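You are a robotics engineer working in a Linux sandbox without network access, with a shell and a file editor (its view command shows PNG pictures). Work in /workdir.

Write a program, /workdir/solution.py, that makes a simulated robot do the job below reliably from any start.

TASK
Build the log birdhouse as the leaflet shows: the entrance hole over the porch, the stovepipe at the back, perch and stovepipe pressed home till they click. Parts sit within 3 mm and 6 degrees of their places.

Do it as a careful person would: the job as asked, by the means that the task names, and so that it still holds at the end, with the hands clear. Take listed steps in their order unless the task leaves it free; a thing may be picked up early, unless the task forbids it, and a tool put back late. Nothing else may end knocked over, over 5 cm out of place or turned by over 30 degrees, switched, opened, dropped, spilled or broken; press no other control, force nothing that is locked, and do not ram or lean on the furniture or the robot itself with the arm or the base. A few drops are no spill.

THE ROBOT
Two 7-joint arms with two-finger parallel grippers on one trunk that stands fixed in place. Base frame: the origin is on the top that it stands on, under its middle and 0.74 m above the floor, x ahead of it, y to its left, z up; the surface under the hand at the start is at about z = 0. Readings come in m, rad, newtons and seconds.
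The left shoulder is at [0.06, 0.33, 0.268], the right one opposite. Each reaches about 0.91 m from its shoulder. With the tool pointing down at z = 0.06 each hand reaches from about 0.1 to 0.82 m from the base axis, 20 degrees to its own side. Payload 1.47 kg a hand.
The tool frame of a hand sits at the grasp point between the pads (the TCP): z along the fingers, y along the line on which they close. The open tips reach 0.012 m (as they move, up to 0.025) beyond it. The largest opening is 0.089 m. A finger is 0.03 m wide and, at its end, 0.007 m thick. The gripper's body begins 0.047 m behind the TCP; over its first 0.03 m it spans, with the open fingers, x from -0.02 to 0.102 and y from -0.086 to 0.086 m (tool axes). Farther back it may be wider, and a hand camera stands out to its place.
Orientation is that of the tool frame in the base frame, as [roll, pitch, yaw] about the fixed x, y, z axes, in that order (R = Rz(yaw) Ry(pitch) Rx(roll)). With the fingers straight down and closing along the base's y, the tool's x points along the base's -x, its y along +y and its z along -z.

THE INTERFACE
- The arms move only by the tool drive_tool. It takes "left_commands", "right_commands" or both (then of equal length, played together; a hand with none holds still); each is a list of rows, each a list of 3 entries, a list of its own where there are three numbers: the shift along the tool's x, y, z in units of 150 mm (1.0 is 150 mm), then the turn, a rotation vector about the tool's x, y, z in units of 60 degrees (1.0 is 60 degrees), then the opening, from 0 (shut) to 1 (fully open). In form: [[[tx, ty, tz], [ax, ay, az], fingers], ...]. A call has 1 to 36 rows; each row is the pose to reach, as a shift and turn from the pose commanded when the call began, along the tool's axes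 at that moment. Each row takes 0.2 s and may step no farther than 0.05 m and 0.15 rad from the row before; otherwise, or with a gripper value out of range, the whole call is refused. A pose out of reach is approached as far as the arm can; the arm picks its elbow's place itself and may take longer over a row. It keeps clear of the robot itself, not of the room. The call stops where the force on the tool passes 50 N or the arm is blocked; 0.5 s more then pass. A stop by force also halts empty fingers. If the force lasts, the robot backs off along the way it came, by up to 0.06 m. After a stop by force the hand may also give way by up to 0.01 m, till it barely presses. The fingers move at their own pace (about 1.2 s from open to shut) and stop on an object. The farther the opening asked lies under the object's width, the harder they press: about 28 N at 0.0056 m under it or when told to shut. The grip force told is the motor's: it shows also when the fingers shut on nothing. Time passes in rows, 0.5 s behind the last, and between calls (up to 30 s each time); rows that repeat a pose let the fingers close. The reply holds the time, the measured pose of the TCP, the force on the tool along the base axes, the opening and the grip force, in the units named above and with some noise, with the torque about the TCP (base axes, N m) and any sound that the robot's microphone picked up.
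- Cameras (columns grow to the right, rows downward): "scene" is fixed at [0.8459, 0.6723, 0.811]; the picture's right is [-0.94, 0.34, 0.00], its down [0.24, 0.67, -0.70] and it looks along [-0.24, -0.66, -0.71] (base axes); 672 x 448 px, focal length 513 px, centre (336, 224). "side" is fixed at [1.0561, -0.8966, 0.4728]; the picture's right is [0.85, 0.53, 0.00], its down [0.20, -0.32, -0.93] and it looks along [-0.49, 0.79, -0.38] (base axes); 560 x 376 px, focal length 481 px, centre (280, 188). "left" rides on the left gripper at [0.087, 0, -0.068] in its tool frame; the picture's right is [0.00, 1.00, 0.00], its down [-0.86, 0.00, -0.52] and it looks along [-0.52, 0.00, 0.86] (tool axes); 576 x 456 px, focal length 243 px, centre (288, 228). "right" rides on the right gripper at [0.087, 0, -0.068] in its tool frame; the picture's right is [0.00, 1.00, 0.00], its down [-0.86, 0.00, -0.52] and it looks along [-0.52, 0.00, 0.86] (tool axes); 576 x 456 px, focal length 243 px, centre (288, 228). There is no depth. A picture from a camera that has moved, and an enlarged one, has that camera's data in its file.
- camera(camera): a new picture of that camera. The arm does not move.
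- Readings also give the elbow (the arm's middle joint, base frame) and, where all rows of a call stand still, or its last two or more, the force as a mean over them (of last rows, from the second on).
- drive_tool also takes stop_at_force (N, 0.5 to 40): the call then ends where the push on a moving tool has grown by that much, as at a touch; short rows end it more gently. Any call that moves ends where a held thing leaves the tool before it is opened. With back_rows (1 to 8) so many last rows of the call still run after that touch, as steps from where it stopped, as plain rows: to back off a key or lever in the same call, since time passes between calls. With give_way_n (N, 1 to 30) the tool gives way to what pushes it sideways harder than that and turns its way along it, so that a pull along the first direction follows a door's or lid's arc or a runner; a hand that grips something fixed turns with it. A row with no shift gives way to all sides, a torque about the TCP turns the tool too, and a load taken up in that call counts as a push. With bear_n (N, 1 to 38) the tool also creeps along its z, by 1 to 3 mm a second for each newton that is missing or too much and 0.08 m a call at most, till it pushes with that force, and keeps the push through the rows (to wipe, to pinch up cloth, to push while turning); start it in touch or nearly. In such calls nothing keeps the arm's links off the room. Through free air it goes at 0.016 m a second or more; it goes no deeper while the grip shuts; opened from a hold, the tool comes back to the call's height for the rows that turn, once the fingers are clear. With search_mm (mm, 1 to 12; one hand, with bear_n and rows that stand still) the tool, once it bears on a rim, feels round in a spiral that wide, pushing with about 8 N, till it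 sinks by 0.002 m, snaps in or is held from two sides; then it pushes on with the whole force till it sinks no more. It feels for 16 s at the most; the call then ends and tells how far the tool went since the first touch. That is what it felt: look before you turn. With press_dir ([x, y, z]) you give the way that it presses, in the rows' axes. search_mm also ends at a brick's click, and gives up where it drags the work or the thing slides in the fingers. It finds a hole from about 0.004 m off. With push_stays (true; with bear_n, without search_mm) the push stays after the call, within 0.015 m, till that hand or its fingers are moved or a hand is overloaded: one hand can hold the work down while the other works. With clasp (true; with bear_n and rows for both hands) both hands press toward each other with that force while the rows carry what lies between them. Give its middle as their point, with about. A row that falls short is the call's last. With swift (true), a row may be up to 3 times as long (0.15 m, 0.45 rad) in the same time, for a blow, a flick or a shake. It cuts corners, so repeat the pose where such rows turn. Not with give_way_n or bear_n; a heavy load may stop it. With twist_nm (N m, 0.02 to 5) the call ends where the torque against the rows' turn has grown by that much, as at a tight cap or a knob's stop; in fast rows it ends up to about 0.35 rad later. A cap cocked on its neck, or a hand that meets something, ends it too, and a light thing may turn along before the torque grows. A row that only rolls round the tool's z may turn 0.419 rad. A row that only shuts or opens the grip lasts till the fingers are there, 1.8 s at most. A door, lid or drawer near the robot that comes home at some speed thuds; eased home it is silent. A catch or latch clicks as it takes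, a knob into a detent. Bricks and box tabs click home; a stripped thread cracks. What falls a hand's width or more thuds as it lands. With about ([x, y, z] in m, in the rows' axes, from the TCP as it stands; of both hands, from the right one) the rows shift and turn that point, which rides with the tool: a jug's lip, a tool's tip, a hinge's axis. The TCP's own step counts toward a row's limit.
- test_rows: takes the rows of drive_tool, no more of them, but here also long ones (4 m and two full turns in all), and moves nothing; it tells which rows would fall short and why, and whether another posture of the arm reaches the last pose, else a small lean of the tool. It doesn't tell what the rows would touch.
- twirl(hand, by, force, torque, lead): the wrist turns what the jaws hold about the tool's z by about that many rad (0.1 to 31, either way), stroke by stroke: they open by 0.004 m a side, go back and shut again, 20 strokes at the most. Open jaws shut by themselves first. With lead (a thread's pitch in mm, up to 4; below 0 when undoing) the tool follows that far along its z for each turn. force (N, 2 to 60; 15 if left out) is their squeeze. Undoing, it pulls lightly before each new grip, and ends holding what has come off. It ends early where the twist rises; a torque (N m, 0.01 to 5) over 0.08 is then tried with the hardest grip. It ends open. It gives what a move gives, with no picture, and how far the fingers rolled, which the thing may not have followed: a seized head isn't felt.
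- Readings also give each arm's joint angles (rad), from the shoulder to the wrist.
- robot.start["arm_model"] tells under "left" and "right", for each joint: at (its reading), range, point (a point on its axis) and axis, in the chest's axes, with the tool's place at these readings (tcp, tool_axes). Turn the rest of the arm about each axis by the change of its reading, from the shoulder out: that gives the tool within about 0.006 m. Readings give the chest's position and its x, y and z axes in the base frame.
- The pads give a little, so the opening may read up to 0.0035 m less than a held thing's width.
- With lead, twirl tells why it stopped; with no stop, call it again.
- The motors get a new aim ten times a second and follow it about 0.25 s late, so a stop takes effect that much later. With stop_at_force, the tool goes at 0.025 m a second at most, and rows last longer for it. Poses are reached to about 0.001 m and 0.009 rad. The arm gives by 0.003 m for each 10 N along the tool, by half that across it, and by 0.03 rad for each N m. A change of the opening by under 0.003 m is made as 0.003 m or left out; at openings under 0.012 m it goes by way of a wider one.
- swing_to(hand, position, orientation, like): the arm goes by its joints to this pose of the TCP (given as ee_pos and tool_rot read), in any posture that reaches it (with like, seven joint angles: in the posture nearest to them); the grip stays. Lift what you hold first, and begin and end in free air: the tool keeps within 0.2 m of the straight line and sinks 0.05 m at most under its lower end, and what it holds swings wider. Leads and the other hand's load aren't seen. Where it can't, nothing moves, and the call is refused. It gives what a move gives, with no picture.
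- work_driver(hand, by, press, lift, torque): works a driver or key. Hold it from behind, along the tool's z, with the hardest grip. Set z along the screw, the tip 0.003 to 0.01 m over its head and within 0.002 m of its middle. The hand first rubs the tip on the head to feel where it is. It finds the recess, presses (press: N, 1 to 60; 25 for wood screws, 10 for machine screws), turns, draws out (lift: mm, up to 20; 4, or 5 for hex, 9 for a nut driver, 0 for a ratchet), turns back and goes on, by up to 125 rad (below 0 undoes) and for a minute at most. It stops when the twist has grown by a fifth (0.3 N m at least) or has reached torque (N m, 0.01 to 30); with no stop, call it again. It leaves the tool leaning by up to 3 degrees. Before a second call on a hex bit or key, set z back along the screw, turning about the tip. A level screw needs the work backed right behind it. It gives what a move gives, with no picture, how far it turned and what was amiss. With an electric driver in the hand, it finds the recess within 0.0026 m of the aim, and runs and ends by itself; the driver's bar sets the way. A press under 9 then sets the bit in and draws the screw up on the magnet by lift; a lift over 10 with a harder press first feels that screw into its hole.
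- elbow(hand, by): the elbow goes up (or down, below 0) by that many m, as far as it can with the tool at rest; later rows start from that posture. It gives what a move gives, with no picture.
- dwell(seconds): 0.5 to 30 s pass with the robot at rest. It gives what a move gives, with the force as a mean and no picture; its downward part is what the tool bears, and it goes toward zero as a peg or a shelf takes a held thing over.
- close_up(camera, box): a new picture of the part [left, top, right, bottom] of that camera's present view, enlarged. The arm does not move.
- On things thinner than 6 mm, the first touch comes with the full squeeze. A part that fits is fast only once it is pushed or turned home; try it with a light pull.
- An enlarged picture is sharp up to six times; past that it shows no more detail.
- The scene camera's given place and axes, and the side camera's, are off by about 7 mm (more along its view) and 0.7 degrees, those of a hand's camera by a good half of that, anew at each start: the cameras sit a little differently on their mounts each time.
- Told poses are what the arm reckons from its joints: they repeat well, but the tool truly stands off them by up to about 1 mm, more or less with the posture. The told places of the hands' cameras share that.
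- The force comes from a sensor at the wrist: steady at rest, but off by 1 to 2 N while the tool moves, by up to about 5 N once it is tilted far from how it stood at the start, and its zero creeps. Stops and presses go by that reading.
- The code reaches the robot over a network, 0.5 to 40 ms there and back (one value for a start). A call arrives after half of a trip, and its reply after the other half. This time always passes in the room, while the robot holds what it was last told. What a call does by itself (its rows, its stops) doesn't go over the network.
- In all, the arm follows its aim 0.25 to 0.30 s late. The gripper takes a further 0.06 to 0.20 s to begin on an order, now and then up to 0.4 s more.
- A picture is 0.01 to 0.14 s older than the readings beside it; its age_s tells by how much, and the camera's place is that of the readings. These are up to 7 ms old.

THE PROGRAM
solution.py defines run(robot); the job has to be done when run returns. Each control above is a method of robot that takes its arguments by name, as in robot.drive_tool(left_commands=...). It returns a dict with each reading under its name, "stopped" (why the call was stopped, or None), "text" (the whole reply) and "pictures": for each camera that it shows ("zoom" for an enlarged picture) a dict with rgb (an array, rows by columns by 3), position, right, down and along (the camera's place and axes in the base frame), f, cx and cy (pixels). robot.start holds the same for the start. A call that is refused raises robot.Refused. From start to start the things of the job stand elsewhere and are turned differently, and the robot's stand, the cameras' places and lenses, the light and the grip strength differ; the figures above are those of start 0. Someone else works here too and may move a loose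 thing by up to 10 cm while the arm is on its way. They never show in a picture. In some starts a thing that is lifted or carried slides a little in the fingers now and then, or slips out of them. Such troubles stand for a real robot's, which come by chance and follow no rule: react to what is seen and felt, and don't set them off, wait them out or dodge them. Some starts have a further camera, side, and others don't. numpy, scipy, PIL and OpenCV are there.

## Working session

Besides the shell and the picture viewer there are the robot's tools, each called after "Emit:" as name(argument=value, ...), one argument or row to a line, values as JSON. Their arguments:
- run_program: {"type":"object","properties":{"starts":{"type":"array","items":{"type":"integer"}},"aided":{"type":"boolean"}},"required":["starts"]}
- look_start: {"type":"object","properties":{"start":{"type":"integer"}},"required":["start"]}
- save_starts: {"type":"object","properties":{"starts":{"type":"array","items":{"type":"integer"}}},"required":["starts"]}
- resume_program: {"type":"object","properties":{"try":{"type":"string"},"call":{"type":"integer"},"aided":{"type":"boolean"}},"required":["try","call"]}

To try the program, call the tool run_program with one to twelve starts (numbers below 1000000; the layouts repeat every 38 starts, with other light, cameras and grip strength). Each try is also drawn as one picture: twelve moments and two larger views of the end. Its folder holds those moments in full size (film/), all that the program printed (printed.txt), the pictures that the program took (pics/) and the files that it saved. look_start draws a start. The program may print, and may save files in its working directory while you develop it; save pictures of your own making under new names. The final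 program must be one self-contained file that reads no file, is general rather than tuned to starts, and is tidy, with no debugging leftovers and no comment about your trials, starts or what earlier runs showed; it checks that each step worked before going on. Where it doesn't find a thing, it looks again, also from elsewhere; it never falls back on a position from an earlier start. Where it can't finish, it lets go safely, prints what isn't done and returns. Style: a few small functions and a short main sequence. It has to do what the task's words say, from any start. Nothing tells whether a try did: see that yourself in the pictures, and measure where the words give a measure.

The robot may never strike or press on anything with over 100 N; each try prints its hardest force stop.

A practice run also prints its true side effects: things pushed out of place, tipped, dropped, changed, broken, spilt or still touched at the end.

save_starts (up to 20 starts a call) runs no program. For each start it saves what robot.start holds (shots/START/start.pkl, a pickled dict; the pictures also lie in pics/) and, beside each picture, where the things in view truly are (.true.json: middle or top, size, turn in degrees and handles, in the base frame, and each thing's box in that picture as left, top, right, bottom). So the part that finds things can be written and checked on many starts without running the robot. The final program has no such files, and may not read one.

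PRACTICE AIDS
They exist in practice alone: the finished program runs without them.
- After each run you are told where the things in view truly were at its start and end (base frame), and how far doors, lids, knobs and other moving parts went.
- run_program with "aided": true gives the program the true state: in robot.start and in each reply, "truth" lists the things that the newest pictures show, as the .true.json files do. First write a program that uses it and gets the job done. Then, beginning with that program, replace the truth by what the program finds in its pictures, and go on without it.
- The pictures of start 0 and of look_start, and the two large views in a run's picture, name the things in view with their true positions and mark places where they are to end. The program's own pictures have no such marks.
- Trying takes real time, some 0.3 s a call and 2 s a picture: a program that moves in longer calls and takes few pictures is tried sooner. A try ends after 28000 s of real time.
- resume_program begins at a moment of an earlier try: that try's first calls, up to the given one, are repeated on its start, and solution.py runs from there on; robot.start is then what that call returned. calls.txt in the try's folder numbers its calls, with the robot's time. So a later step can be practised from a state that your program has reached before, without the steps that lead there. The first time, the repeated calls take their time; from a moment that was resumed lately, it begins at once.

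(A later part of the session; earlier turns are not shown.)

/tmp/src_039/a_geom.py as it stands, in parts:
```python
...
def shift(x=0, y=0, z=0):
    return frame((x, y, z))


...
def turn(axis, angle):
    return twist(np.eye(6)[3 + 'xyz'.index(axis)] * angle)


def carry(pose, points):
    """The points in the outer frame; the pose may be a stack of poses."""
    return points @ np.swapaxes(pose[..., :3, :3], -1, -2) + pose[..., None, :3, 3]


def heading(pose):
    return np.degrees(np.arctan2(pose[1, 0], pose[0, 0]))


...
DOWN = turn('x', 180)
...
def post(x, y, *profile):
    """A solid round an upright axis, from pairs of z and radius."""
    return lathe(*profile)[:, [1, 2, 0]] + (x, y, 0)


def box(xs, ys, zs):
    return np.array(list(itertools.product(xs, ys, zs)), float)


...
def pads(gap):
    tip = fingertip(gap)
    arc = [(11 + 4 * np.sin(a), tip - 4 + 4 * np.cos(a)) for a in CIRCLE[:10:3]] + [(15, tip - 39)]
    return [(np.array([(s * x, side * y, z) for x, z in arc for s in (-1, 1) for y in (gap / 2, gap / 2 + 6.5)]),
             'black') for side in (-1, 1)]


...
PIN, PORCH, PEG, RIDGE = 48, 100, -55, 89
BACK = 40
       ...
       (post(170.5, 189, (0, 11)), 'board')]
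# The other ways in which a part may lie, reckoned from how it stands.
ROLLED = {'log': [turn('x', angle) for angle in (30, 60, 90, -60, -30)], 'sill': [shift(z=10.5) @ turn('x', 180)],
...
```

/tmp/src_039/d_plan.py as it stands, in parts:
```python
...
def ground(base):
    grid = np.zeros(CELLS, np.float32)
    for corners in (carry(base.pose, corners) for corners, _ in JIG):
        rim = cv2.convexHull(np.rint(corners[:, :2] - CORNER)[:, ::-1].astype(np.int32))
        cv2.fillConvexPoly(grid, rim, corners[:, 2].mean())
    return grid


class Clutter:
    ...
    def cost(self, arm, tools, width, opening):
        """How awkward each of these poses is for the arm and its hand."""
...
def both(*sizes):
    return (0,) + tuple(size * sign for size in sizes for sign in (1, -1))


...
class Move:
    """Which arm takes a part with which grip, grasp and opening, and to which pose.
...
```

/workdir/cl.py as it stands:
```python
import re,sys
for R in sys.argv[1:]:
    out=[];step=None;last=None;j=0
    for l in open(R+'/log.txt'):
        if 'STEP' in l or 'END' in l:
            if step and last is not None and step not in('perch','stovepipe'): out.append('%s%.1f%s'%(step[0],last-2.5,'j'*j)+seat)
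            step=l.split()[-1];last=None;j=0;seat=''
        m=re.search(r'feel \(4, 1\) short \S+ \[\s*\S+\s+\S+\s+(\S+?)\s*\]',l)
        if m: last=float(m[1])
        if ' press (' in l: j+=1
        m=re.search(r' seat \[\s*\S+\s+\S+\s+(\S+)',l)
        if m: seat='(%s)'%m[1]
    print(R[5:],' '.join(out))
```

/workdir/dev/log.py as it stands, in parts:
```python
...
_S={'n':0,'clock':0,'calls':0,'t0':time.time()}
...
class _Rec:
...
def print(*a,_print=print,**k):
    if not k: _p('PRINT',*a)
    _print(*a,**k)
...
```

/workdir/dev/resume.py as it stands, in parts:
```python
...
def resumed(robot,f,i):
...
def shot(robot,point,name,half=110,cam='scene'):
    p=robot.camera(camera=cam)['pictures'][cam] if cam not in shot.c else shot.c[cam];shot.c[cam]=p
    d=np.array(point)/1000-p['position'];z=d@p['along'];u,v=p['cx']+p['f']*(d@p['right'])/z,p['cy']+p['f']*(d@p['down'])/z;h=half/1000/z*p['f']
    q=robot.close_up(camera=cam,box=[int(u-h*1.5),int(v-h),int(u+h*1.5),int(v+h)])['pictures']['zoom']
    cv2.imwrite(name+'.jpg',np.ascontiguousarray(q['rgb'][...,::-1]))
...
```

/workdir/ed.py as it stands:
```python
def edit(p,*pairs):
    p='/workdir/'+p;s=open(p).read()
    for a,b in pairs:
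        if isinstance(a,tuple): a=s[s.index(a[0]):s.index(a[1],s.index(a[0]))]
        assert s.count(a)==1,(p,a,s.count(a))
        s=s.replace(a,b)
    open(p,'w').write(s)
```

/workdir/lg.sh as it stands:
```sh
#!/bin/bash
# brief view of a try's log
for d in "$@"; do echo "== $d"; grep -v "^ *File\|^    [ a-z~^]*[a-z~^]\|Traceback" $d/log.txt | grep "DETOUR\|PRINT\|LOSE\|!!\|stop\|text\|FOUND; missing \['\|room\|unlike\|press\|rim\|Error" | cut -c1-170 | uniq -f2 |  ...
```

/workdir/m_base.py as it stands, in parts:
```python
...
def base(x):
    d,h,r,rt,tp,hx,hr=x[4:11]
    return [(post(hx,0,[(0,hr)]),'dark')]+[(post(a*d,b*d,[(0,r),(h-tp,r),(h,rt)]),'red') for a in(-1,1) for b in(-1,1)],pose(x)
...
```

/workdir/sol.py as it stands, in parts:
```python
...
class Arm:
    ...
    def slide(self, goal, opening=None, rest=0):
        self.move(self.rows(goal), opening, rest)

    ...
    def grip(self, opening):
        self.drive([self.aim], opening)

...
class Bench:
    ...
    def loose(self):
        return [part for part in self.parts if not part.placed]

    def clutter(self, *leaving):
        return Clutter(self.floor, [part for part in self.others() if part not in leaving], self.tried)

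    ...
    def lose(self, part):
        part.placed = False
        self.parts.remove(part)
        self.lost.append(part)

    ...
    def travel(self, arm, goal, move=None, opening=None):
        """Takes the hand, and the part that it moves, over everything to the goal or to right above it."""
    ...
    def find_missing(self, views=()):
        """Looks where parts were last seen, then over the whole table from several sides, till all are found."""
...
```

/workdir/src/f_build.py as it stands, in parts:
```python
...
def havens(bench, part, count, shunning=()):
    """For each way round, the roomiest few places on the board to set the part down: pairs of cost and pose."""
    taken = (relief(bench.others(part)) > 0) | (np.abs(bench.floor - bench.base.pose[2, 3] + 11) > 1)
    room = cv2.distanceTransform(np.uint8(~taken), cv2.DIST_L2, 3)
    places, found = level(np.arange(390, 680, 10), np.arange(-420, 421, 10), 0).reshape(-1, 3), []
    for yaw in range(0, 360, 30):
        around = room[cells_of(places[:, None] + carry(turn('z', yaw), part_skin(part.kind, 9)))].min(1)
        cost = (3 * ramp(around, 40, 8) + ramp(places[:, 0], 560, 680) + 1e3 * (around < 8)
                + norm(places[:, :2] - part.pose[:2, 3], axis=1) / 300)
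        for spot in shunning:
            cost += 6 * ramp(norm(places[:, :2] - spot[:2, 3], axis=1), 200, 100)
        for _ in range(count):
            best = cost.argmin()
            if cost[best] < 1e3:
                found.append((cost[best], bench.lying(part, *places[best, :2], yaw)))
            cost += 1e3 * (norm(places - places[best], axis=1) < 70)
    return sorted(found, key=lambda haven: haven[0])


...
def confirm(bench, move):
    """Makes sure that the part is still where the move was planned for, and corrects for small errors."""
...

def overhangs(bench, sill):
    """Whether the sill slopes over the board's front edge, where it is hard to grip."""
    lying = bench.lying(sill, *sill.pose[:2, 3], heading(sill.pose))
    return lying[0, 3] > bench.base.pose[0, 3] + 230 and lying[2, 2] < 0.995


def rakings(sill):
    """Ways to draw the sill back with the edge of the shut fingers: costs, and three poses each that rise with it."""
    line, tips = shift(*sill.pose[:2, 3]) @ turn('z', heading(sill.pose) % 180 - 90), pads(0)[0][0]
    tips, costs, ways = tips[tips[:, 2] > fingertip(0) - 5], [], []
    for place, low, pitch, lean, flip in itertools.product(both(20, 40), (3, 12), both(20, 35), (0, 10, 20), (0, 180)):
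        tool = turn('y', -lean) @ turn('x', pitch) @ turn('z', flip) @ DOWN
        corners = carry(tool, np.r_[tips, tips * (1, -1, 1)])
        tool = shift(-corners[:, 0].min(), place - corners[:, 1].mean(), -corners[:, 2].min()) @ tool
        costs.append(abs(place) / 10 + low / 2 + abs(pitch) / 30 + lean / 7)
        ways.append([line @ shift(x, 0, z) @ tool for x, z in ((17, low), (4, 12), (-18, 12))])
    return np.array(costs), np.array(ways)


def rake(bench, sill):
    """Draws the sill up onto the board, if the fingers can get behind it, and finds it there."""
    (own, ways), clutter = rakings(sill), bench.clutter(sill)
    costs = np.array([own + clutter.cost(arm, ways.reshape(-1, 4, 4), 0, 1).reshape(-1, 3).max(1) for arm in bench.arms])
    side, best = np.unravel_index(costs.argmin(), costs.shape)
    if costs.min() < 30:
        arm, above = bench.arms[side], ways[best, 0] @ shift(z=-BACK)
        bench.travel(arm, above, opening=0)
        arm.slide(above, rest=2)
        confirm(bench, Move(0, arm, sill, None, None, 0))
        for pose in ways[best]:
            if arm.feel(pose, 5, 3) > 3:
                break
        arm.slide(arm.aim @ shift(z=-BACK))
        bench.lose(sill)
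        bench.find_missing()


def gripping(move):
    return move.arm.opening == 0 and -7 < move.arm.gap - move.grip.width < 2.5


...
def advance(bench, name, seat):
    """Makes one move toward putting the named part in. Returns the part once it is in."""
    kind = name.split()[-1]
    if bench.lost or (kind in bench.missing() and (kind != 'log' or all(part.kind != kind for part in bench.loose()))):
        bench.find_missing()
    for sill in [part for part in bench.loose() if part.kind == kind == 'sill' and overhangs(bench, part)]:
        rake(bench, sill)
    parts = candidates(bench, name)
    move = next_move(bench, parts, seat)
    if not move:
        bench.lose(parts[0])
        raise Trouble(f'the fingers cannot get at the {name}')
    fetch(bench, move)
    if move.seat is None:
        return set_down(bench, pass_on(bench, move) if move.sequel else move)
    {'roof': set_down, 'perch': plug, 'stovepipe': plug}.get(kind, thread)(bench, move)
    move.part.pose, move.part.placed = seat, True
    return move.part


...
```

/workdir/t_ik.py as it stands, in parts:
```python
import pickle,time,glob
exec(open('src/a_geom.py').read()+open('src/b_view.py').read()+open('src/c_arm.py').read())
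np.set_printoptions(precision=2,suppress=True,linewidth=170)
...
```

View /workdir/v/b5.png

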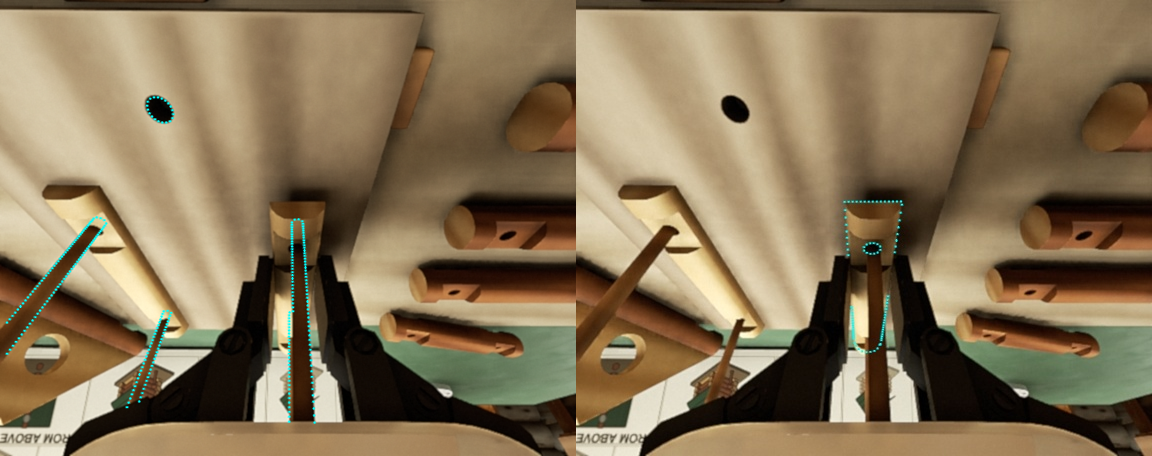

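```bash
cd /workdir; cat > /tmp/e.py <<'E'
import sys;sys.path.insert(0,'/workdir')
from ed import edit
edit('src/a_geom.py',
(("JIG = [","# The other ways"),'''BOARD, FRONT = -11, 239.5
JIG = ([box((-99.5, FRONT), (-450, 450), [BOARD]), box((-83, 133), (-88, 88), [0]), post(170.5, 189, (0, 11))]
       + [post(x, y, (81, 5)) for x in (-PIN, PIN) for y in (-PIN, PIN)])
'''))
edit('src/d_plan.py',("for corners, _ in JIG)","for corners in JIG)"))
edit('src/f_build.py',
("bench.base.pose[2, 3] + 11) > 1)","bench.base.pose[2, 3] - BOARD) > 1)"),
(('def overhangs(','def gripping(move):'),'''def overhangs(bench, sill):
    """Whether the sill slopes over the board's front edge, where it is hard to grip."""
    lying = bench.lying(sill, *sill.pose[:2, 3], heading(sill.pose))
    return lying[0, 3] > bench.base.pose[0, 3] + FRONT - 10 and lying[2, 2] < 0.995


def rakings(sill, edge):
    """Costs and poses for the shut fingers to draw the sill against the board's edge, and then up over it."""
    tips, costs, ways = np.concatenate([corners[corners[:, 2] > 15] for corners, _ in pads(0)]), [], []
    path = [(sill.pose[0, 3] + 21, 3), (edge + 12, 3), (edge + 4, 12), (edge - 14, 12)]
    for pitch, lean, flip in itertools.product(both(20, 30, 40), (0, 5, 10, 20), (0, 180)):
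        tool = turn('y', -lean) @ turn('x', pitch) @ turn('z', flip) @ DOWN
        corners = carry(tool, tips)
        tool = shift(-corners[:, 0].min(), -corners[:, 1].mean(), -corners[:, 2].min()) @ tool
        costs.append(abs(pitch) / 30 + lean / 5)
        ways.append([shift(x, sill.pose[1, 3], z) @ tool for x, z in path])
    return np.array(costs), np.array(ways)


def rake(bench, sill):
    """Draws the sill onto the board, if the fingers can get behind it, and finds it there."""
    (own, ways), clutter = rakings(sill, bench.base.pose[0, 3] + FRONT), bench.clutter(sill)
    costs = np.array([own + clutter.cost(arm, ways.reshape(-1, 4, 4), 0, 1).reshape(-1, 4).max(1) for arm in bench.arms])
    side, best = np.unravel_index(costs.argmin(), costs.shape)
    if costs.min() < 30:
        arm, (behind, *onward) = bench.arms[side], ways[best]
        bench.travel(arm, behind @ shift(z=-BACK), opening=0)
        arm.slide(behind @ shift(z=-BACK), rest=2)
        confirm(bench, Move(0, arm, sill, None, None, 0))
        if arm.feel(behind, 4, 3) < 3:
            for pose in onward:
                arm.feel(pose, 4, 2)
        arm.slide(arm.aim @ shift(z=-BACK))
        bench.lose(sill)
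        bench.find_missing()


'''),
('''    for sill in [part for part in bench.loose() if part.kind == kind == 'sill' and overhangs(bench, part)]:
        rake(bench, sill)
''','''    for _ in range(2 * (kind == 'sill')):
        for sill in [part for part in bench.loose() if part.kind == kind and overhangs(bench, part)]:
            rake(bench, sill)
'''))
E
python3 /tmp/e.py; grep -n JIG src/*.py dev/log.py dv.py; cat > dev/x8.py <<'E'
def run(robot):
    R=_Rec(robot);b=resumed(R,'runs/040_start0/state0067.pkl',0);_S['bench']=b;_S['views']=[]
    f=Arm.feel
    def feel(arm,*a):
        r=f(arm,*a);shot(R,(705,0,10),'s%03d'%_S['calls'],50,'side');return r
    Arm.feel=feel
    try: rake(b,max((p for p in b.parts if p.kind=='sill'),key=lambda p:p.pose[0,3]))
    except Trouble as e: print(e)
    print('leant',_S.get('leant',0))
E
python3 build.py log resume x8; sed -n 66,69p runs/040_start0/calls.txt
```

```text
src/a_geom.py:157:JIG = ([box((-99.5, FRONT), (-450, 450), [BOARD]), box((-83, 133), (-88, 88), [0]), post(170.5, 189, (0, 11))]
src/d_plan.py:30:    for corners in (carry(base.pose, corners) for corners in JIG):
66 91.1 s drive_tool
67 91.1 s camera
68 123.0 s swing_to
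69 124.9 s swing_to
```

Emit:
resume_program(
  try="040_start0",
  call=67,
)

```text
start 0: the program ran to its end; ended at 122 s after 23 calls; force stops 0; side effects: none; picture: runs/041_start0/film.png
truly, at the start (base frame, m): split sill log middle [0.715, 0.001, 0.011], turned -82.0 degrees; split sill log middle [0.634, -0.05, 0.014], turned 90.0 degrees; notched log middle [0.701, -0.251, 0.02], turned 99.0 degrees; notched log middle [0.67, -0.42, 0.02], turned 90.0 degrees; notched log middle [0.616, -0.25, 0.02], turned 90.0 degrees; notched log middle [0.616, -0.42, 0.02], turned 90.0 degrees; notched log middle [0.562, -0.25, 0.02], turned 90.0 degrees; notched log middle [0.562, -0.42, 0.02], turned 90.0 degrees; notched log middle [0.508, -0.25, 0.02], turned 90.0 degrees; notched log middle [0.508, -0.42, 0.02], turned 90.0 degrees; notched log middle [0.454, -0.25, 0.02], turned 90.0 degrees; notched log middle [0.454, -0.42, 0.02], turned 90.0 degrees; notched log middle [0.368, -0.246, 0.02], turned 72.0 degrees; notched log middle [0.404, -0.446, 0.02], turned -97.0 degrees; entrance gable middle [0.409, 0.078, 0.049], turned -159.0 degrees; plain gable middle [0.566, 0.088, 0.049], turned 173.0 degrees
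truly, at the end (base frame, m): split sill log middle [0.697, -0.001, 0.014], turned -90.0 degrees; split sill log middle [0.634, -0.05, 0.014], turned 90.0 degrees; notched log middle [0.701, -0.251, 0.02], turned 100.0 degrees; notched log middle [0.67, -0.42, 0.02], turned 90.0 degrees; notched log middle [0.616, -0.25, 0.02], turned 90.0 degrees; notched log middle [0.616, -0.42, 0.02], turned 90.0 degrees; notched log middle [0.562, -0.25, 0.02], turned 90.0 degrees; notched log middle [0.562, -0.42, 0.02], turned 90.0 degrees; notched log middle [0.508, -0.25, 0.02], turned 90.0 degrees; notched log middle [0.508, -0.42, 0.02], turned 90.0 degrees; notched log middle [0.454, -0.25, 0.02], turned 90.0 degrees; notched log middle [0.454, -0.42, 0.02], turned 90.0 degrees; notched log middle [0.368, -0.246, 0.02], turned 73.0 degrees; notched log middle [0.404, -0.446, 0.02], turned -97.0 degrees; entrance gable middle [0.409, 0.078, 0.049], turned -159.0 degrees; plain gable middle [0.566, 0.088, 0.049], turned 173.0 degrees
leant 0
```

```bash
cd /workdir; cut -c1-150 runs/041_start0/log.txt; python3 - <<'E'
import cv2,glob,numpy as np
ims=[cv2.resize(cv2.imread(f),(480,320)) for f in sorted(glob.glob('runs/041_start0/s*.jpg'))]
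cv2.imwrite('v/b5.png',np.vstack([np.hstack(ims[:2]),np.hstack(ims[2:4])]))
E
```

```text
   0    0s RAKE [711.9   1.1   6.6] head 98 roll 18
   5   99s  refine sill True sup 0.70 [-0.6 -2.2  0.2 -1.6  0.3 -0.2] z 6.0 roll 17
   6  103s  feel (4, 3) short 0.0 [0.5 0.3 0.9] F [ 0.   0.1 -0.1]
   9  105s  feel (4, 2) short 0.0 [0.8 0.3 0. ] F [0.5 0.2 0. ]
  11  107s  feel (4, 2) short 4.7 [ 4.4  0.3 -1.7] F [1.6 0.4 0.7]
  13  108s  feel (4, 2) short 19.2 [19.1  0.1 -1.6] F [1.9 0.4 1. ]
  15  110s LOSE sill [714.2   0.9   6. ]
  23  122s FOUND; missing [] [('si', 696, -1, 8, 1)]
  23  122s  raked [714.2   0.9   6. ] head 98 roll 17
  23  122s PRINT leant 0
```

View /workdir/v/b5.png

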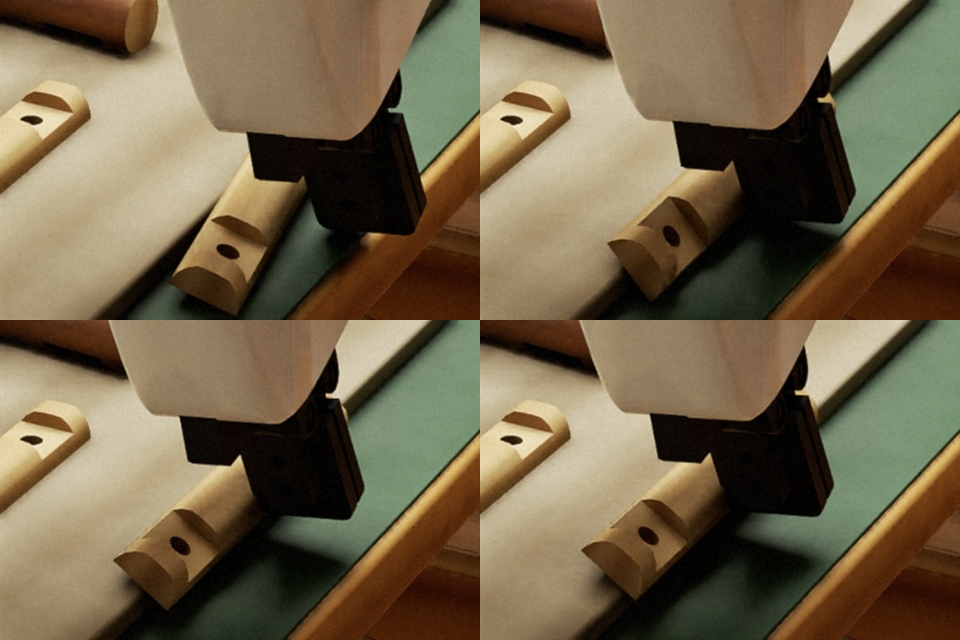

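```bash
cd /workdir; grep -h "bed " runs/040_start0/log.txt runs/040_start9/log.txt runs/040_start1/log.txt| cut -c1-60; cat > /tmp/e.py <<'E'
import sys;sys.path.insert(0,'/workdir')
from ed import edit
edit('src/f_build.py',
('''        arm, (behind, *onward) = bench.arms[side], ways[best]
        bench.travel(arm, behind @ shift(z=-BACK), opening=0)
        arm.slide(behind @ shift(z=-BACK), rest=2)
''','''        arm, above = bench.arms[side], ways[best, 0] @ shift(z=-BACK)
        bench.travel(arm, above, opening=0)
        arm.slide(above, rest=2)
'''),
('''        if arm.feel(behind, 4, 3) < 3:
            for pose in onward:
                arm.feel(pose, 4, 2)
''','''        for pose, step in zip(ways[best], (5, 2, 1, 2)):
            if arm.feel(pose, 3.5, step) > 3:
                break
'''))
E
python3 /tmp/e.py; python3 build.py log
```

```text
 100  179s   bed [0.5 0.1] 115 0.97
 102  181s   bed [0.3 0.1] 121 0.94
 145  250s   bed [-0.5 -0.1] 130 0.90
 147  251s   bed [-0.4 -0.4] 136 0.84
 157  273s   bed [ 0.1 -0.1] 242 0.76
 163  287s   bed [0.1 0.1] 242 0.77
 184  323s   bed [-1.   0.4] 99 0.86
 186  325s   bed [-1.   0.4] 104 0.83
 102  177s   bed [0.1 0.3] 111 0.93
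 104  179s   bed [0.2 0.2] 113 0.96
 127  211s   bed [-0.3 -0.2] 144 0.96
 129  212s   bed [-0.4 -0.1] 148 0.93
  85  143s   bed [ 0.1 -0.2] 118 0.93
  87  144s   bed [0.1 0.1] 127 0.90
 110  175s   bed [ 0.  -0.1] 107 0.85
 112  177s   bed [-0.   0.1] 111 0.80
```

Emit:
run_program(
  starts=[38,10,13,14,17,19],
  aided=false,
)

```text
start 38: the program ran to its end; ended at 948 s after 641 calls; force stops 0; side effects: none; picture: runs/042_start38/film.png
truly, at the start (base frame, m): split sill log middle [0.715, 0.001, 0.011], turned -82.0 degrees; split sill log middle [0.634, -0.05, 0.014], turned 90.0 degrees; notched log middle [0.701, -0.251, 0.02], turned 99.0 degrees; notched log middle [0.67, -0.42, 0.02], turned 90.0 degrees; notched log middle [0.616, -0.25, 0.02], turned 90.0 degrees; notched log middle [0.616, -0.42, 0.02], turned 90.0 degrees; notched log middle [0.562, -0.25, 0.02], turned 90.0 degrees; notched log middle [0.562, -0.42, 0.02], turned 90.0 degrees; notched log middle [0.508, -0.25, 0.02], turned 90.0 degrees; notched log middle [0.508, -0.42, 0.02], turned 90.0 degrees; notched log middle [0.454, -0.25, 0.02], turned 90.0 degrees; notched log middle [0.454, -0.42, 0.02], turned 90.0 degrees; notched log middle [0.368, -0.246, 0.02], turned 72.0 degrees; notched log middle [0.404, -0.446, 0.02], turned -97.0 degrees; entrance gable middle [0.409, 0.078, 0.049], turned -159.0 degrees; plain gable middle [0.566, 0.088, 0.049], turned 173.0 degrees
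truly, at the end (base frame, m): split sill log middle [0.465, -0.002, 0.026], turned 0.0 degrees; split sill log middle [0.465, -0.098, 0.026], turned 0.0 degrees; notched log middle [0.417, -0.049, 0.054], turned -89.0 degrees; notched log middle [0.465, -0.098, 0.086], turned -180.0 degrees; notched log middle [0.513, -0.05, 0.054], turned -90.0 degrees; notched log middle [0.464, -0.002, 0.086], turned -180.0 degrees; notched log middle [0.465, -0.098, 0.043], turned 0.0 degrees; notched log middle [0.513, -0.05, 0.075], turned -90.0 degrees; notched log middle [0.513, -0.05, 0.032], turned -90.0 degrees; notched log middle [0.466, -0.098, 0.065], turned -180.0 degrees; notched log middle [0.465, -0.001, 0.043], turned 0.0 degrees; notched log middle [0.465, -0.001, 0.065], turned -180.0 degrees; notched log middle [0.417, -0.05, 0.032], turned 90.0 degrees; notched log middle [0.416, -0.051, 0.075], turned 90.0 degrees; entrance gable middle [0.513, -0.05, 0.126], turned 90.0 degrees; plain gable middle [0.417, -0.05, 0.126], turned 89.0 degrees
log: the log is not where it was
END real 1792 leant 0

start 10: the program ran to its end; ended at 910 s after 628 calls; force stops 0; side effects: none; picture: runs/042_start10/film.png
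truly, at the start (base frame, m): split sill log middle [0.686, -0.05, 0.014], turned 90.0 degrees; split sill log middle [0.634, -0.05, 0.014], turned 90.0 degrees; notched log middle [0.696, -0.22, 0.02], turned 130.0 degrees; notched log middle [0.694, -0.481, 0.02], turned -113.0 degrees; notched log middle [0.616, -0.25, 0.02], turned 90.0 degrees; notched log middle [0.616, -0.42, 0.02], turned 90.0 degrees; notched log middle [0.56, -0.224, 0.02], turned -90.0 degrees; notched log middle [0.562, -0.42, 0.02], turned 90.0 degrees; notched log middle [0.508, -0.25, 0.02], turned 90.0 degrees; notched log middle [0.508, -0.42, 0.02], turned 90.0 degrees; notched log middle [0.454, -0.25, 0.02], turned 90.0 degrees; notched log middle [0.454, -0.42, 0.02], turned 90.0 degrees; notched log middle [0.4, -0.25, 0.02], turned 90.0 degrees; notched log middle [0.371, -0.404, 0.02], turned -138.0 degrees; entrance gable middle [0.553, 0.112, 0.049], turned -112.0 degrees; plain gable middle [0.402, 0.147, 0.049], turned 163.0 degrees
truly, at the end (base frame, m): split sill log middle [0.465, -0.099, 0.026], turned 0.0 degrees; split sill log middle [0.464, -0.002, 0.026], turned 0.0 degrees; notched log middle [0.416, -0.05, 0.054], turned 90.0 degrees; notched log middle [0.464, -0.098, 0.086], turned 180.0 degrees; notched log middle [0.512, -0.05, 0.054], turned -90.0 degrees; notched log middle [0.465, -0.002, 0.086], turned -180.0 degrees; notched log middle [0.513, -0.05, 0.032], turned 90.0 degrees; notched log middle [0.417, -0.051, 0.075], turned -90.0 degrees; notched log middle [0.464, -0.098, 0.043], turned 0.0 degrees; notched log middle [0.513, -0.051, 0.075], turned -90.0 degrees; notched log middle [0.465, -0.002, 0.043], turned 0.0 degrees; notched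 log middle [0.465, -0.098, 0.065], turned -179.0 degrees; notched log middle [0.417, -0.051, 0.032], turned 90.0 degrees; notched log middle [0.464, -0.002, 0.065], turned -180.0 degrees; entrance gable middle [0.513, -0.05, 0.126], turned -90.0 degrees; plain gable middle [0.417, -0.051, 0.126], turned 90.0 degrees
END real 1558 leant 0

start 13: the program ran to its end; ended at 859 s after 601 calls; force stops 0; side effects: none; picture: runs/042_start13/film.png
truly, at the start (base frame, m): split sill log middle [0.686, -0.05, 0.014], turned 90.0 degrees; split sill log middle [0.634, -0.05, 0.014], turned 90.0 degrees; notched log middle [0.67, -0.25, 0.02], turned 90.0 degrees; notched log middle [0.67, -0.42, 0.02], turned 90.0 degrees; notched log middle [0.616, -0.25, 0.02], turned 90.0 degrees; notched log middle [0.616, -0.42, 0.02], turned 90.0 degrees; notched log middle [0.562, -0.25, 0.02], turned 90.0 degrees; notched log middle [0.562, -0.42, 0.02], turned 90.0 degrees; notched log middle [0.508, -0.25, 0.02], turned 90.0 degrees; notched log middle [0.508, -0.42, 0.02], turned 90.0 degrees; notched log middle [0.454, -0.25, 0.02], turned 90.0 degrees; notched log middle [0.454, -0.42, 0.02], turned 90.0 degrees; notched log middle [0.375, -0.255, 0.02], turned -83.0 degrees; notched log middle [0.4, -0.458, 0.02], turned 81.0 degrees; entrance gable middle [0.465, 0.085, 0.049], turned -180.0 degrees; plain gable middle [0.465, 0.145, 0.049], turned -180.0 degrees
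truly, at the end (base frame, m): split sill log middle [0.465, -0.002, 0.026], turned 0.0 degrees; split sill log middle [0.464, -0.098, 0.026], turned 0.0 degrees; notched log middle [0.417, -0.05, 0.054], turned -90.0 degrees; notched log middle [0.464, -0.098, 0.086], turned 180.0 degrees; notched log middle [0.513, -0.05, 0.054], turned -90.0 degrees; notched log middle [0.465, -0.002, 0.086], turned 179.0 degrees; notched log middle [0.465, -0.002, 0.043], turned 0.0 degrees; notched log middle [0.513, -0.05, 0.075], turned -90.0 degrees; notched log middle [0.513, -0.05, 0.032], turned -90.0 degrees; notched log middle [0.464, -0.098, 0.065], turned 180.0 degrees; notched log middle [0.417, -0.049, 0.032], turned 90.0 degrees; notched log middle [0.465, -0.002, 0.065], turned 180.0 degrees; notched log middle [0.465, -0.098, 0.043], turned 179.0 degrees; notched log middle [0.417, -0.05, 0.075], turned -91.0 degrees; entrance gable middle [0.513, -0.049, 0.126], turned 90.0 degrees; plain gable middle [0.417, -0.049, 0.126], turned 90.0 degrees
END real 1472 leant 0

start 14: the program ran to its end; ended at 830 s after 590 calls; force stops 0; side effects: none; picture: runs/042_start14/film.png
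truly, at the start (base frame, m): split sill log middle [0.686, -0.05, 0.014], turned 90.0 degrees; split sill log middle [0.624, -0.07, 0.014], turned 93.0 degrees; notched log middle [0.67, -0.25, 0.02], turned 90.0 degrees; notched log middle [0.672, -0.467, 0.02], turned -85.0 degrees; notched log middle [0.616, -0.25, 0.02], turned 90.0 degrees; notched log middle [0.616, -0.42, 0.02], turned 90.0 degrees; notched log middle [0.562, -0.25, 0.02], turned 90.0 degrees; notched log middle [0.562, -0.42, 0.02], turned 90.0 degrees; notched log middle [0.508, -0.25, 0.02], turned 90.0 degrees; notched log middle [0.508, -0.42, 0.02], turned 90.0 degrees; notched log middle [0.454, -0.25, 0.02], turned 90.0 degrees; notched log middle [0.454, -0.42, 0.02], turned 90.0 degrees; notched log middle [0.337, -0.281, 0.011], turned -86.0 degrees; notched log middle [0.4, -0.42, 0.02], turned 90.0 degrees; entrance gable middle [0.586, 0.144, 0.049], turned 102.0 degrees; plain gable middle [0.465, 0.145, 0.049], turned -180.0 degrees
truly, at the end (base frame, m): split sill log middle [0.465, -0.098, 0.026], turned -179.0 degrees; split sill log middle [0.465, -0.002, 0.026], turned -180.0 degrees; notched log middle [0.514, -0.05, 0.054], turned -90.0 degrees; notched log middle [0.465, -0.098, 0.086], turned 180.0 degrees; notched log middle [0.465, -0.098, 0.043], turned -179.0 degrees; notched log middle [0.465, -0.002, 0.086], turned -180.0 degrees; notched log middle [0.465, -0.001, 0.043], turned 0.0 degrees; notched log middle [0.513, -0.049, 0.075], turned -90.0 degrees; notched log middle [0.514, -0.049, 0.032], turned -90.0 degrees; notched log middle [0.465, -0.097, 0.065], turned -180.0 degrees; notched log middle [0.417, -0.05, 0.032], turned 90.0 degrees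; notched log middle [0.465, -0.001, 0.065], turned -180.0 degrees; notched log middle [0.418, -0.051, 0.054], turned -90.0 degrees; notched log middle [0.417, -0.05, 0.075], turned -89.0 degrees; entrance gable middle [0.513, -0.05, 0.126], turned 90.0 degrees; plain gable middle [0.417, -0.05, 0.126], turned 90.0 degrees
END real 1581 leant 3

start 17: the program ran to its end; ended at 997 s after 710 calls; force stops 0; side effects: none; picture: runs/042_start17/film.png
truly, at the start (base frame, m): split sill log middle [0.686, -0.05, 0.014], turned 90.0 degrees; split sill log middle [0.634, -0.05, 0.014], turned 90.0 degrees; notched log middle [0.687, -0.211, 0.02], turned -69.0 degrees; notched log middle [0.67, -0.42, 0.02], turned 90.0 degrees; notched log middle [0.616, -0.25, 0.02], turned 90.0 degrees; notched log middle [0.616, -0.42, 0.02], turned 90.0 degrees; notched log middle [0.562, -0.25, 0.02], turned 90.0 degrees; notched log middle [0.562, -0.42, 0.02], turned 90.0 degrees; notched log middle [0.508, -0.25, 0.02], turned 90.0 degrees; notched log middle [0.508, -0.42, 0.02], turned 90.0 degrees; notched log middle [0.454, -0.25, 0.02], turned 90.0 degrees; notched log middle [0.448, -0.427, 0.02], turned 88.0 degrees; notched log middle [0.4, -0.25, 0.02], turned 90.0 degrees; notched log middle [0.4, -0.42, 0.02], turned 90.0 degrees; entrance gable middle [0.586, 0.148, 0.049], turned -85.0 degrees; plain gable middle [0.393, 0.118, 0.049], turned 105.0 degrees
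truly, at the end (base frame, m): split sill log middle [0.466, -0.002, 0.026], turned 0.0 degrees; split sill log middle [0.466, -0.098, 0.026], turned 0.0 degrees; notched log middle [0.418, -0.051, 0.054], turned 90.0 degrees; notched log middle [0.466, -0.098, 0.086], turned -180.0 degrees; notched log middle [0.514, -0.051, 0.054], turned -90.0 degrees; notched log middle [0.465, -0.002, 0.086], turned 180.0 degrees; notched log middle [0.466, -0.099, 0.043], turned 0.0 degrees; notched log middle [0.514, -0.05, 0.075], turned -90.0 degrees; notched log middle [0.514, -0.05, 0.032], turned -90.0 degrees; notched log middle [0.466, -0.003, 0.065], turned 180.0 degrees; notched log middle [0.465, -0.002, 0.043], turned 0.0 degrees; notched log middle [0.417, -0.051, 0.075], turned -90.0 degrees; notched log middle [0.418, -0.051, 0.032], turned 90.0 degrees; notched log middle [0.465, -0.099, 0.065], turned 180.0 degrees; entrance gable middle [0.513, -0.05, 0.126], turned -90.0 degrees; plain gable middle [0.417, -0.05, 0.126], turned 90.0 degrees
log: the log did not go all the way down
END real 1930 leant 0

start 19: the program ran to its end; ended at 881 s after 605 calls; force stops 0; side effects: none; picture: runs/042_start19/film.png
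truly, at the start (base frame, m): split sill log middle [0.686, 0.0, 0.014], turned 90.0 degrees; split sill log middle [0.634, -0.029, 0.014], turned 91.0 degrees; notched log middle [0.67, -0.2, 0.02], turned 90.0 degrees; notched log middle [0.696, -0.459, 0.019], turned -80.0 degrees; notched log middle [0.616, -0.2, 0.02], turned 90.0 degrees; notched log middle [0.616, -0.37, 0.02], turned 90.0 degrees; notched log middle [0.562, -0.2, 0.02], turned 90.0 degrees; notched log middle [0.562, -0.37, 0.02], turned 90.0 degrees; notched log middle [0.508, -0.2, 0.02], turned 90.0 degrees; notched log middle [0.508, -0.37, 0.02], turned 90.0 degrees; notched log middle [0.454, -0.2, 0.02], turned 90.0 degrees; notched log middle [0.455, -0.439, 0.02], turned -74.0 degrees; notched log middle [0.4, -0.2, 0.02], turned 90.0 degrees; notched log middle [0.391, -0.312, 0.02], turned 13.0 degrees; entrance gable middle [0.465, 0.135, 0.049], turned -180.0 degrees; plain gable middle [0.649, 0.391, 0.049], turned 99.0 degrees
truly, at the end (base frame, m): split sill log middle [0.465, -0.048, 0.026], turned 180.0 degrees; split sill log middle [0.465, 0.049, 0.026], turned -1.0 degrees; notched log middle [0.465, 0.049, 0.065], turned 0.0 degrees; notched log middle [0.464, -0.048, 0.086], turned -1.0 degrees; notched log middle [0.513, 0.0, 0.054], turned 89.0 degrees; notched log middle [0.417, 0.001, 0.075], turned -91.0 degrees; notched log middle [0.465, -0.047, 0.043], turned -1.0 degrees; notched log middle [0.513, 0.0, 0.075], turned -91.0 degrees; notched log middle [0.513, 0.0, 0.032], turned -91.0 degrees; notched log middle [0.464, -0.047, 0.065], turned 180.0 degrees; notched log middle [0.465, 0.049, 0.043], turned 0.0 degrees; notched log middle [0.465,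 0.048, 0.086], turned 0.0 degrees; notched log middle [0.417, 0.0, 0.032], turned 89.0 degrees; notched log middle [0.417, 0.001, 0.054], turned 90.0 degrees; entrance gable middle [0.513, 0.0, 0.126], turned 90.0 degrees; plain gable middle [0.417, 0.0, 0.126], turned -90.0 degrees
log: the log is not where it was
END real 1548 leant 0
```

```bash
cd /workdir; N=16 ./lg.sh runs/042_start*; python3 cl.py runs/042_start*; python3 - <<'E'
import cv2,glob,numpy as np
ims=[]
for s in (38,10,13,14,17,19):
    im=cv2.imread(sorted(glob.glob(f'runs/042_start{s}/film/*'))[-1]);print(im.shape)
    h,w=im.shape[:2];ims.append(cv2.resize(im[int(h*.15):int(h*.65),int(w*.3):int(w*.75)],(450,340)))
cv2.imwrite('v/b5.png',np.vstack([np.hstack(ims[:3]),np.hstack(ims[3:])]))
E
```

```text
== runs/042_start10
  98  169s    !! heard snap
  98  169s  press (10,) None [566.4 -50.7 114.2] [-1.1  0.9  9.4]
  99  170s DETOUR sill left w22 cost 4.8 at [633.8 -50.7   8.9] to [590. 250.   9.] tilt 0/0 G [35.   0.  26.9] open 32 real 362
 145  239s DETOUR sill left w22 cost 8.4 at [685.6 -50.8   9. ] to [540. 220.   9.] tilt 12/12 G [48.6  0.  28.7] open 32 real 437
 316  486s  press (1.2,) None [514.1 -29.8  78.2] [-0.1  0.5  5.7]
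 317  489s  press (1.8,) None [514.1 -29.5  76.3] [-0.7  0.5  7.2]
 318  492s  press (2.4,) None [513.9 -28.8  74.4] [-0.7 -0.2  7.7]
 319  495s  press (1.5,) None [514.  -28.6  74.4] [1.  0.4 7. ]
 320  498s  press (2.1,) None [514.1 -28.7  74.2] [0.7 0.2 6.8]
 421  632s  press (1.2,) None [514.4 -49.8  99.7] [-0.7  0.1  7.5]
 422  634s  press (1.8,) None [514.3 -50.5  95.1] [-1.1 -1.   8.6]
 511  753s  rim 0.04 [402.8 146.3]
 517  762s  rim 0.36 [553.7 111.4]
 623  902s  press (10,) None [411.4 -51.8 247.3] [-0.2  1.1  9.6]
 624  904s    !! heard snap
 624  904s  press (15,) None [412.1 -52.1 246. ] [-0.9  2.2 14.3]
== runs/042_start13
  96  173s  press (10,) None [565.2 -49.4 116. ] [-1.5 -0.5  9.8]
  97  175s  press (15,) None [565.2 -49.3 115.8] [-1.8 -0.8 14.9]
  98  176s    !! heard snap
  98  176s  press (20,) None [564.6 -49.2 114.7] [-2.1 -1.3 19.8]
 123  215s DETOUR sill right w22 cost 5.4 at [632.3 -50.1   8.9] to [650. -50.   9.] tilt 0/0 G [-35.    0.   26.9] open 32 real 412
 293  449s  press (1.2,) None [513.4 -33.6  73.4] [-1.   0.8  5.6]
 319  486s  press (1.2,) None [416.9 -48.9  73.5] [-0.8 -1.   6.1]
 487  703s  rim 0.08 [464.4 145.6]
 493  712s  rim 0.31 [464.1  85.5]
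 596  851s  press (10,) None [410.7 -49.3 246.9] [ 0.1 -0.5  9.7]
 597  853s    !! heard snap
 597  853s  press (15,) None [410.6 -49.  245.9] [-1.3  0.7 14.5]
 601  859s PRINT END real 1472 leant 0
== runs/042_start14
  98  173s  press (10,) None [565.  -51.  116.3] [-0.8  0.7  9.4]
  99  174s    !! heard snap
  99  174s  press (15,) None [564.2 -50.7 115.1] [-1.1  0.3 13.9]
 136  229s    !! the right upper arm leant on something, up to 5 N [0.463, 0.944, -0.134, 1.211, 0.372, 0.948, 1.751]
 137  231s    !! the right upper arm leant on something, up to 8 N [0.463, 0.941, -0.134, 1.218, 0.372, 0.944, 1.749]
 138  232s    !! the right upper arm leant on something, up to 7 N [0.461, 0.913, -0.134, 1.234, 0.374, 0.948, 1.745]
 301  454s  press (1.2,) None [416.4 -53.9  80. ] [-1.4 -0.9  5.6]
 302  456s  press (1.8,) None [416.7 -54.1  78.5] [-1.6 -1.1  8.3]
 303  459s  press (2.4,) None [416.8 -55.3  75.1] [-1.4 -2.5  6.6]
 473  669s  rim 0.07 [464.6 144.9]
 479  677s  rim 0.24 [585.5 143.9]
 583  819s  press (10,) None [409.9 -51.4 247.6] [-0.6  0.3  9.8]
 584  821s  press (15,) None [410.1 -51.7 247.4] [-1.   1.1 15.8]
 585  822s  press (20,) None [410.6 -51.8 246.8] [-0.8  0.7 20. ]
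 586  824s    !! heard snap
 586  824s  press (26,) None [411.  -51.8 246. ] [-2.   3.2 26.4]
== runs/042_start17
 175  260s    !! heard snap
 175  260s  press (10,) None [565.3 -49.8 114.2] [-3.2  1.4  9.7]
 302  435s  press (1.2,) None [465.8  -0.7  66.2] [-0.3 -1.4  4.4]
 303  438s  press (1.8,) None [466.6  -0.3  64.4] [-1.5 -2.6  8.1]
 304  440s  press (2.4,) None [466.5  -0.3  64.4] [-0.5 -1.1  7.4]
 305  443s  press (1.5,) None [466.6  -0.2  64.4] [-0.8 -1.3  7.5]
 306  446s  press (2.1,) None [466.6  -0.3  64.4] [-1.1 -1.3  7.5]
 332  481s  press (1.2,) None [466.3 -96.6  61.8] [-0.8 -1.1  5. ]
 484  681s  press (1.2,) None [418.1 -53.3 102.4] [-2.  -0.1  5.6]
 485  684s  press (1.8,) None [418.2 -53.1 102.2] [-3.1 -0.1  7.8]
 486  687s  press (2.4,) None [418.2 -53.  102.2] [-3.1 -0.2  7.3]
 487  689s  press (1.5,) None [418.2 -53.  102.2] [-2.9 -0.6  7.2]
 488  692s  press (2.1,) None [418.2 -52.9 102.1] [-3.1 -0.1  7. ]
 490  695s  press (1.2,) None [417.8 -53.4 101.7] [-3.2 -0.2  7.2]
 491  698s  press (1.8,) None [417.9 -53.6 101.5] [-3.1  0.   7.4]
 492  701s  press (2.4,) None [417.9 -53.6 101.5] [-3.2  0.   7.4]
== runs/042_start19
  98  167s  press (10,) None [567.1  -1.4 116. ] [-1.2  0.5 10.3]
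  99  168s    !! heard snap
  99  168s  press (15,) None [565.2  -0.6 114.9] [-0.2  0.2 13.9]
 214  335s LOSE log [ 453.6 -199.8   19.8]
 214  335s PRINT log: the log is not where it was
 318  490s  press (1.2,) None [418.   -3.9  74.8] [-2.2 -0.5  5.7]
 344  526s  press (1.2,) None [465.3  49.3  85.1] [-1.  -0.5  4.8]
 423  630s  press (1.2,) None [418.1   0.5  95.2] [-2.4 -1.6  6.6]
 451  668s  press (1.2,) None [465.2  49.  109.7] [-0.2  0.3  5.8]
 452  671s  press (1.8,) None [465.5  49.  107.6] [-0.3 -2.   8.1]
 453  673s  press (2.4,) None [465.4  49.  104.9] [-1.9 -1.3  7.1]
 491  721s  rim 0.47 [464.8 135.3]
 494  726s  rim 0.04 [648.1 391.6]
 600  873s  press (10,) None [410.9  -0.3 247.1] [-1.3  0.7  9.4]
 601  875s    !! heard snap
 601  875s  press (15,) None [411.1  -0.2 245.7] [-1.9  2.  15. ]
== runs/042_start38
  81  140s    stop: REFUSED swing_to it found no way there; nothing moved
  98  170s  press (10,) None [566.4 -47.3 115.6] [-1.2 -0.6  9.7]
  99  172s    !! heard snap
  99  172s  press (15,) None [565.8 -48.6 114.6] [-1.7 -1.2 13.7]
 108  186s LOSE sill [714.1   2.2   6.1]
 346  524s  press (1.2,) None [464.8  -0.9  89.6] [-0.6 -1.   4.2]
 347  527s  press (1.8,) None [465.1  -0.9  87.6] [-2.5 -2.5  8. ]
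 348  530s  press (2.4,) None [464.3  -1.   84.7] [-2.4 -1.7  7.4]
 460  673s LOSE log [ 663.  -418.9   19.8]
 460  673s PRINT log: the log is not where it was
 501  730s  rim 0.06 [565.2  88.8]
 507  738s  rim 0.37 [407.9  79.2]
 584  836s DETOUR stovepipe left w36 cost 13.1 at [661.4 131.2  15.4] to [560.  200.   15.4] tilt 21/21 G [18.1 -3.4 23.7] open 46.2 real 1507
 635  938s  press (10,) None [410.9 -49.5 246.5] [-1.5  0.3  9.9]
 636  940s  press (15,) None [411.2 -49.7 246.2] [-0.8 -0.2 14.7]
 637  942s    !! heard snap
042_start10 s0.2(0.4) s0.0(0.1) l0.2(-0.1) l0.4(0.1) l0.0(-0.) l-0.4(-0.1) l5.4jjjjj(-0.1) l0.1(0.2) l-0.2(0.1) l0.2(0.4) l5.3jj(0.1) l0.8(0.3) l0.4(0.1) l0.5(0.4) g0.0(0.4) g0.7(-0.3) r1.1(-0.3)
042_start13 s-0.1(-0.) s-0.1(-0.) l-0.3(-0.4) l-0.7(-0.2) l-0.1(-0.2) l1.1(-0.3) l4.8j(0.1) l4.8j(0.2) l0.8(0.2) l-0.5(-0.) l0.0(-0.3) l0.0(-0.3) l0.1(0.) l-0.3(0.2) g1.0(1.1) g0.3(0.4) r0.4(-0.7)
042_start14 s0.1(-0.4) s0.0(-0.4) l-0.1(-0.3) l-0.7(-0.1) l0.2(-0.) l-0.4(-0.3) l0.2(-0.) l4.6jjj(-0.1) l-0.3(0.2) l-0.5(0.2) l0.0(-0.2) l-0.4(-0.2) l0.0(0.) l-0.8(-0.3) g0.4(0.3) g0.0(-0.4) r0.4(-0.5)
042_start17 s-0.8(-1.1) s-2.6(-0.5) l-0.5(-0.1) l-0.1(0.3) l4.0jjjjj(1.3) l4.2j(-0.3) l-0.7(-0.4) l-0.4(0.3) l-0.4(-0.3) l-0.6(-0.4) l-1.0(0.) l-0.3jjjjjjjjjj(-0.3) l-0.4(0.1) l-0.1(-0.1) g0.3(0.3) g-0.5(-0.3) r0.2(-0.5)
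042_start19 s0.0(-0.7) s-0.3(-0.3) l-0.1(-0.2) l-0.3(-0.) l-0.5(-0.3) l-0.7(-0.3) l-0.7(-0.3) l3.9j(-0.3) l4.6j(-0.4) l-0.2(-0.1) l-0.2(0.1) l4.6j(-0.1) l4.4jjj(0.4) l-0.6(0.2) g0.8(-0.2) g-0.1(-0.1) r0.4(-0.8)
042_start38 s0.2(0.3) s-2.6(-0.1) l-0.3(0.) l-0.4(0.1) l-0.1(-0.1) l-0.3(0.) l-0.2(0.1) l-0.3(-0.3) l5.0jjj(-0.1) l0.0(0.1) l0.1(0.2) l-0.5(-0.1) l-0.5(0.3) l-0.2(0.2) g0.1(0.) g-0.4(0.1) r1.3(-0.5)
(400, 640, 3)
(400, 640, 3)
(400, 640, 3)
(400, 640, 3)
(400, 640, 3)
(400, 640, 3)
```

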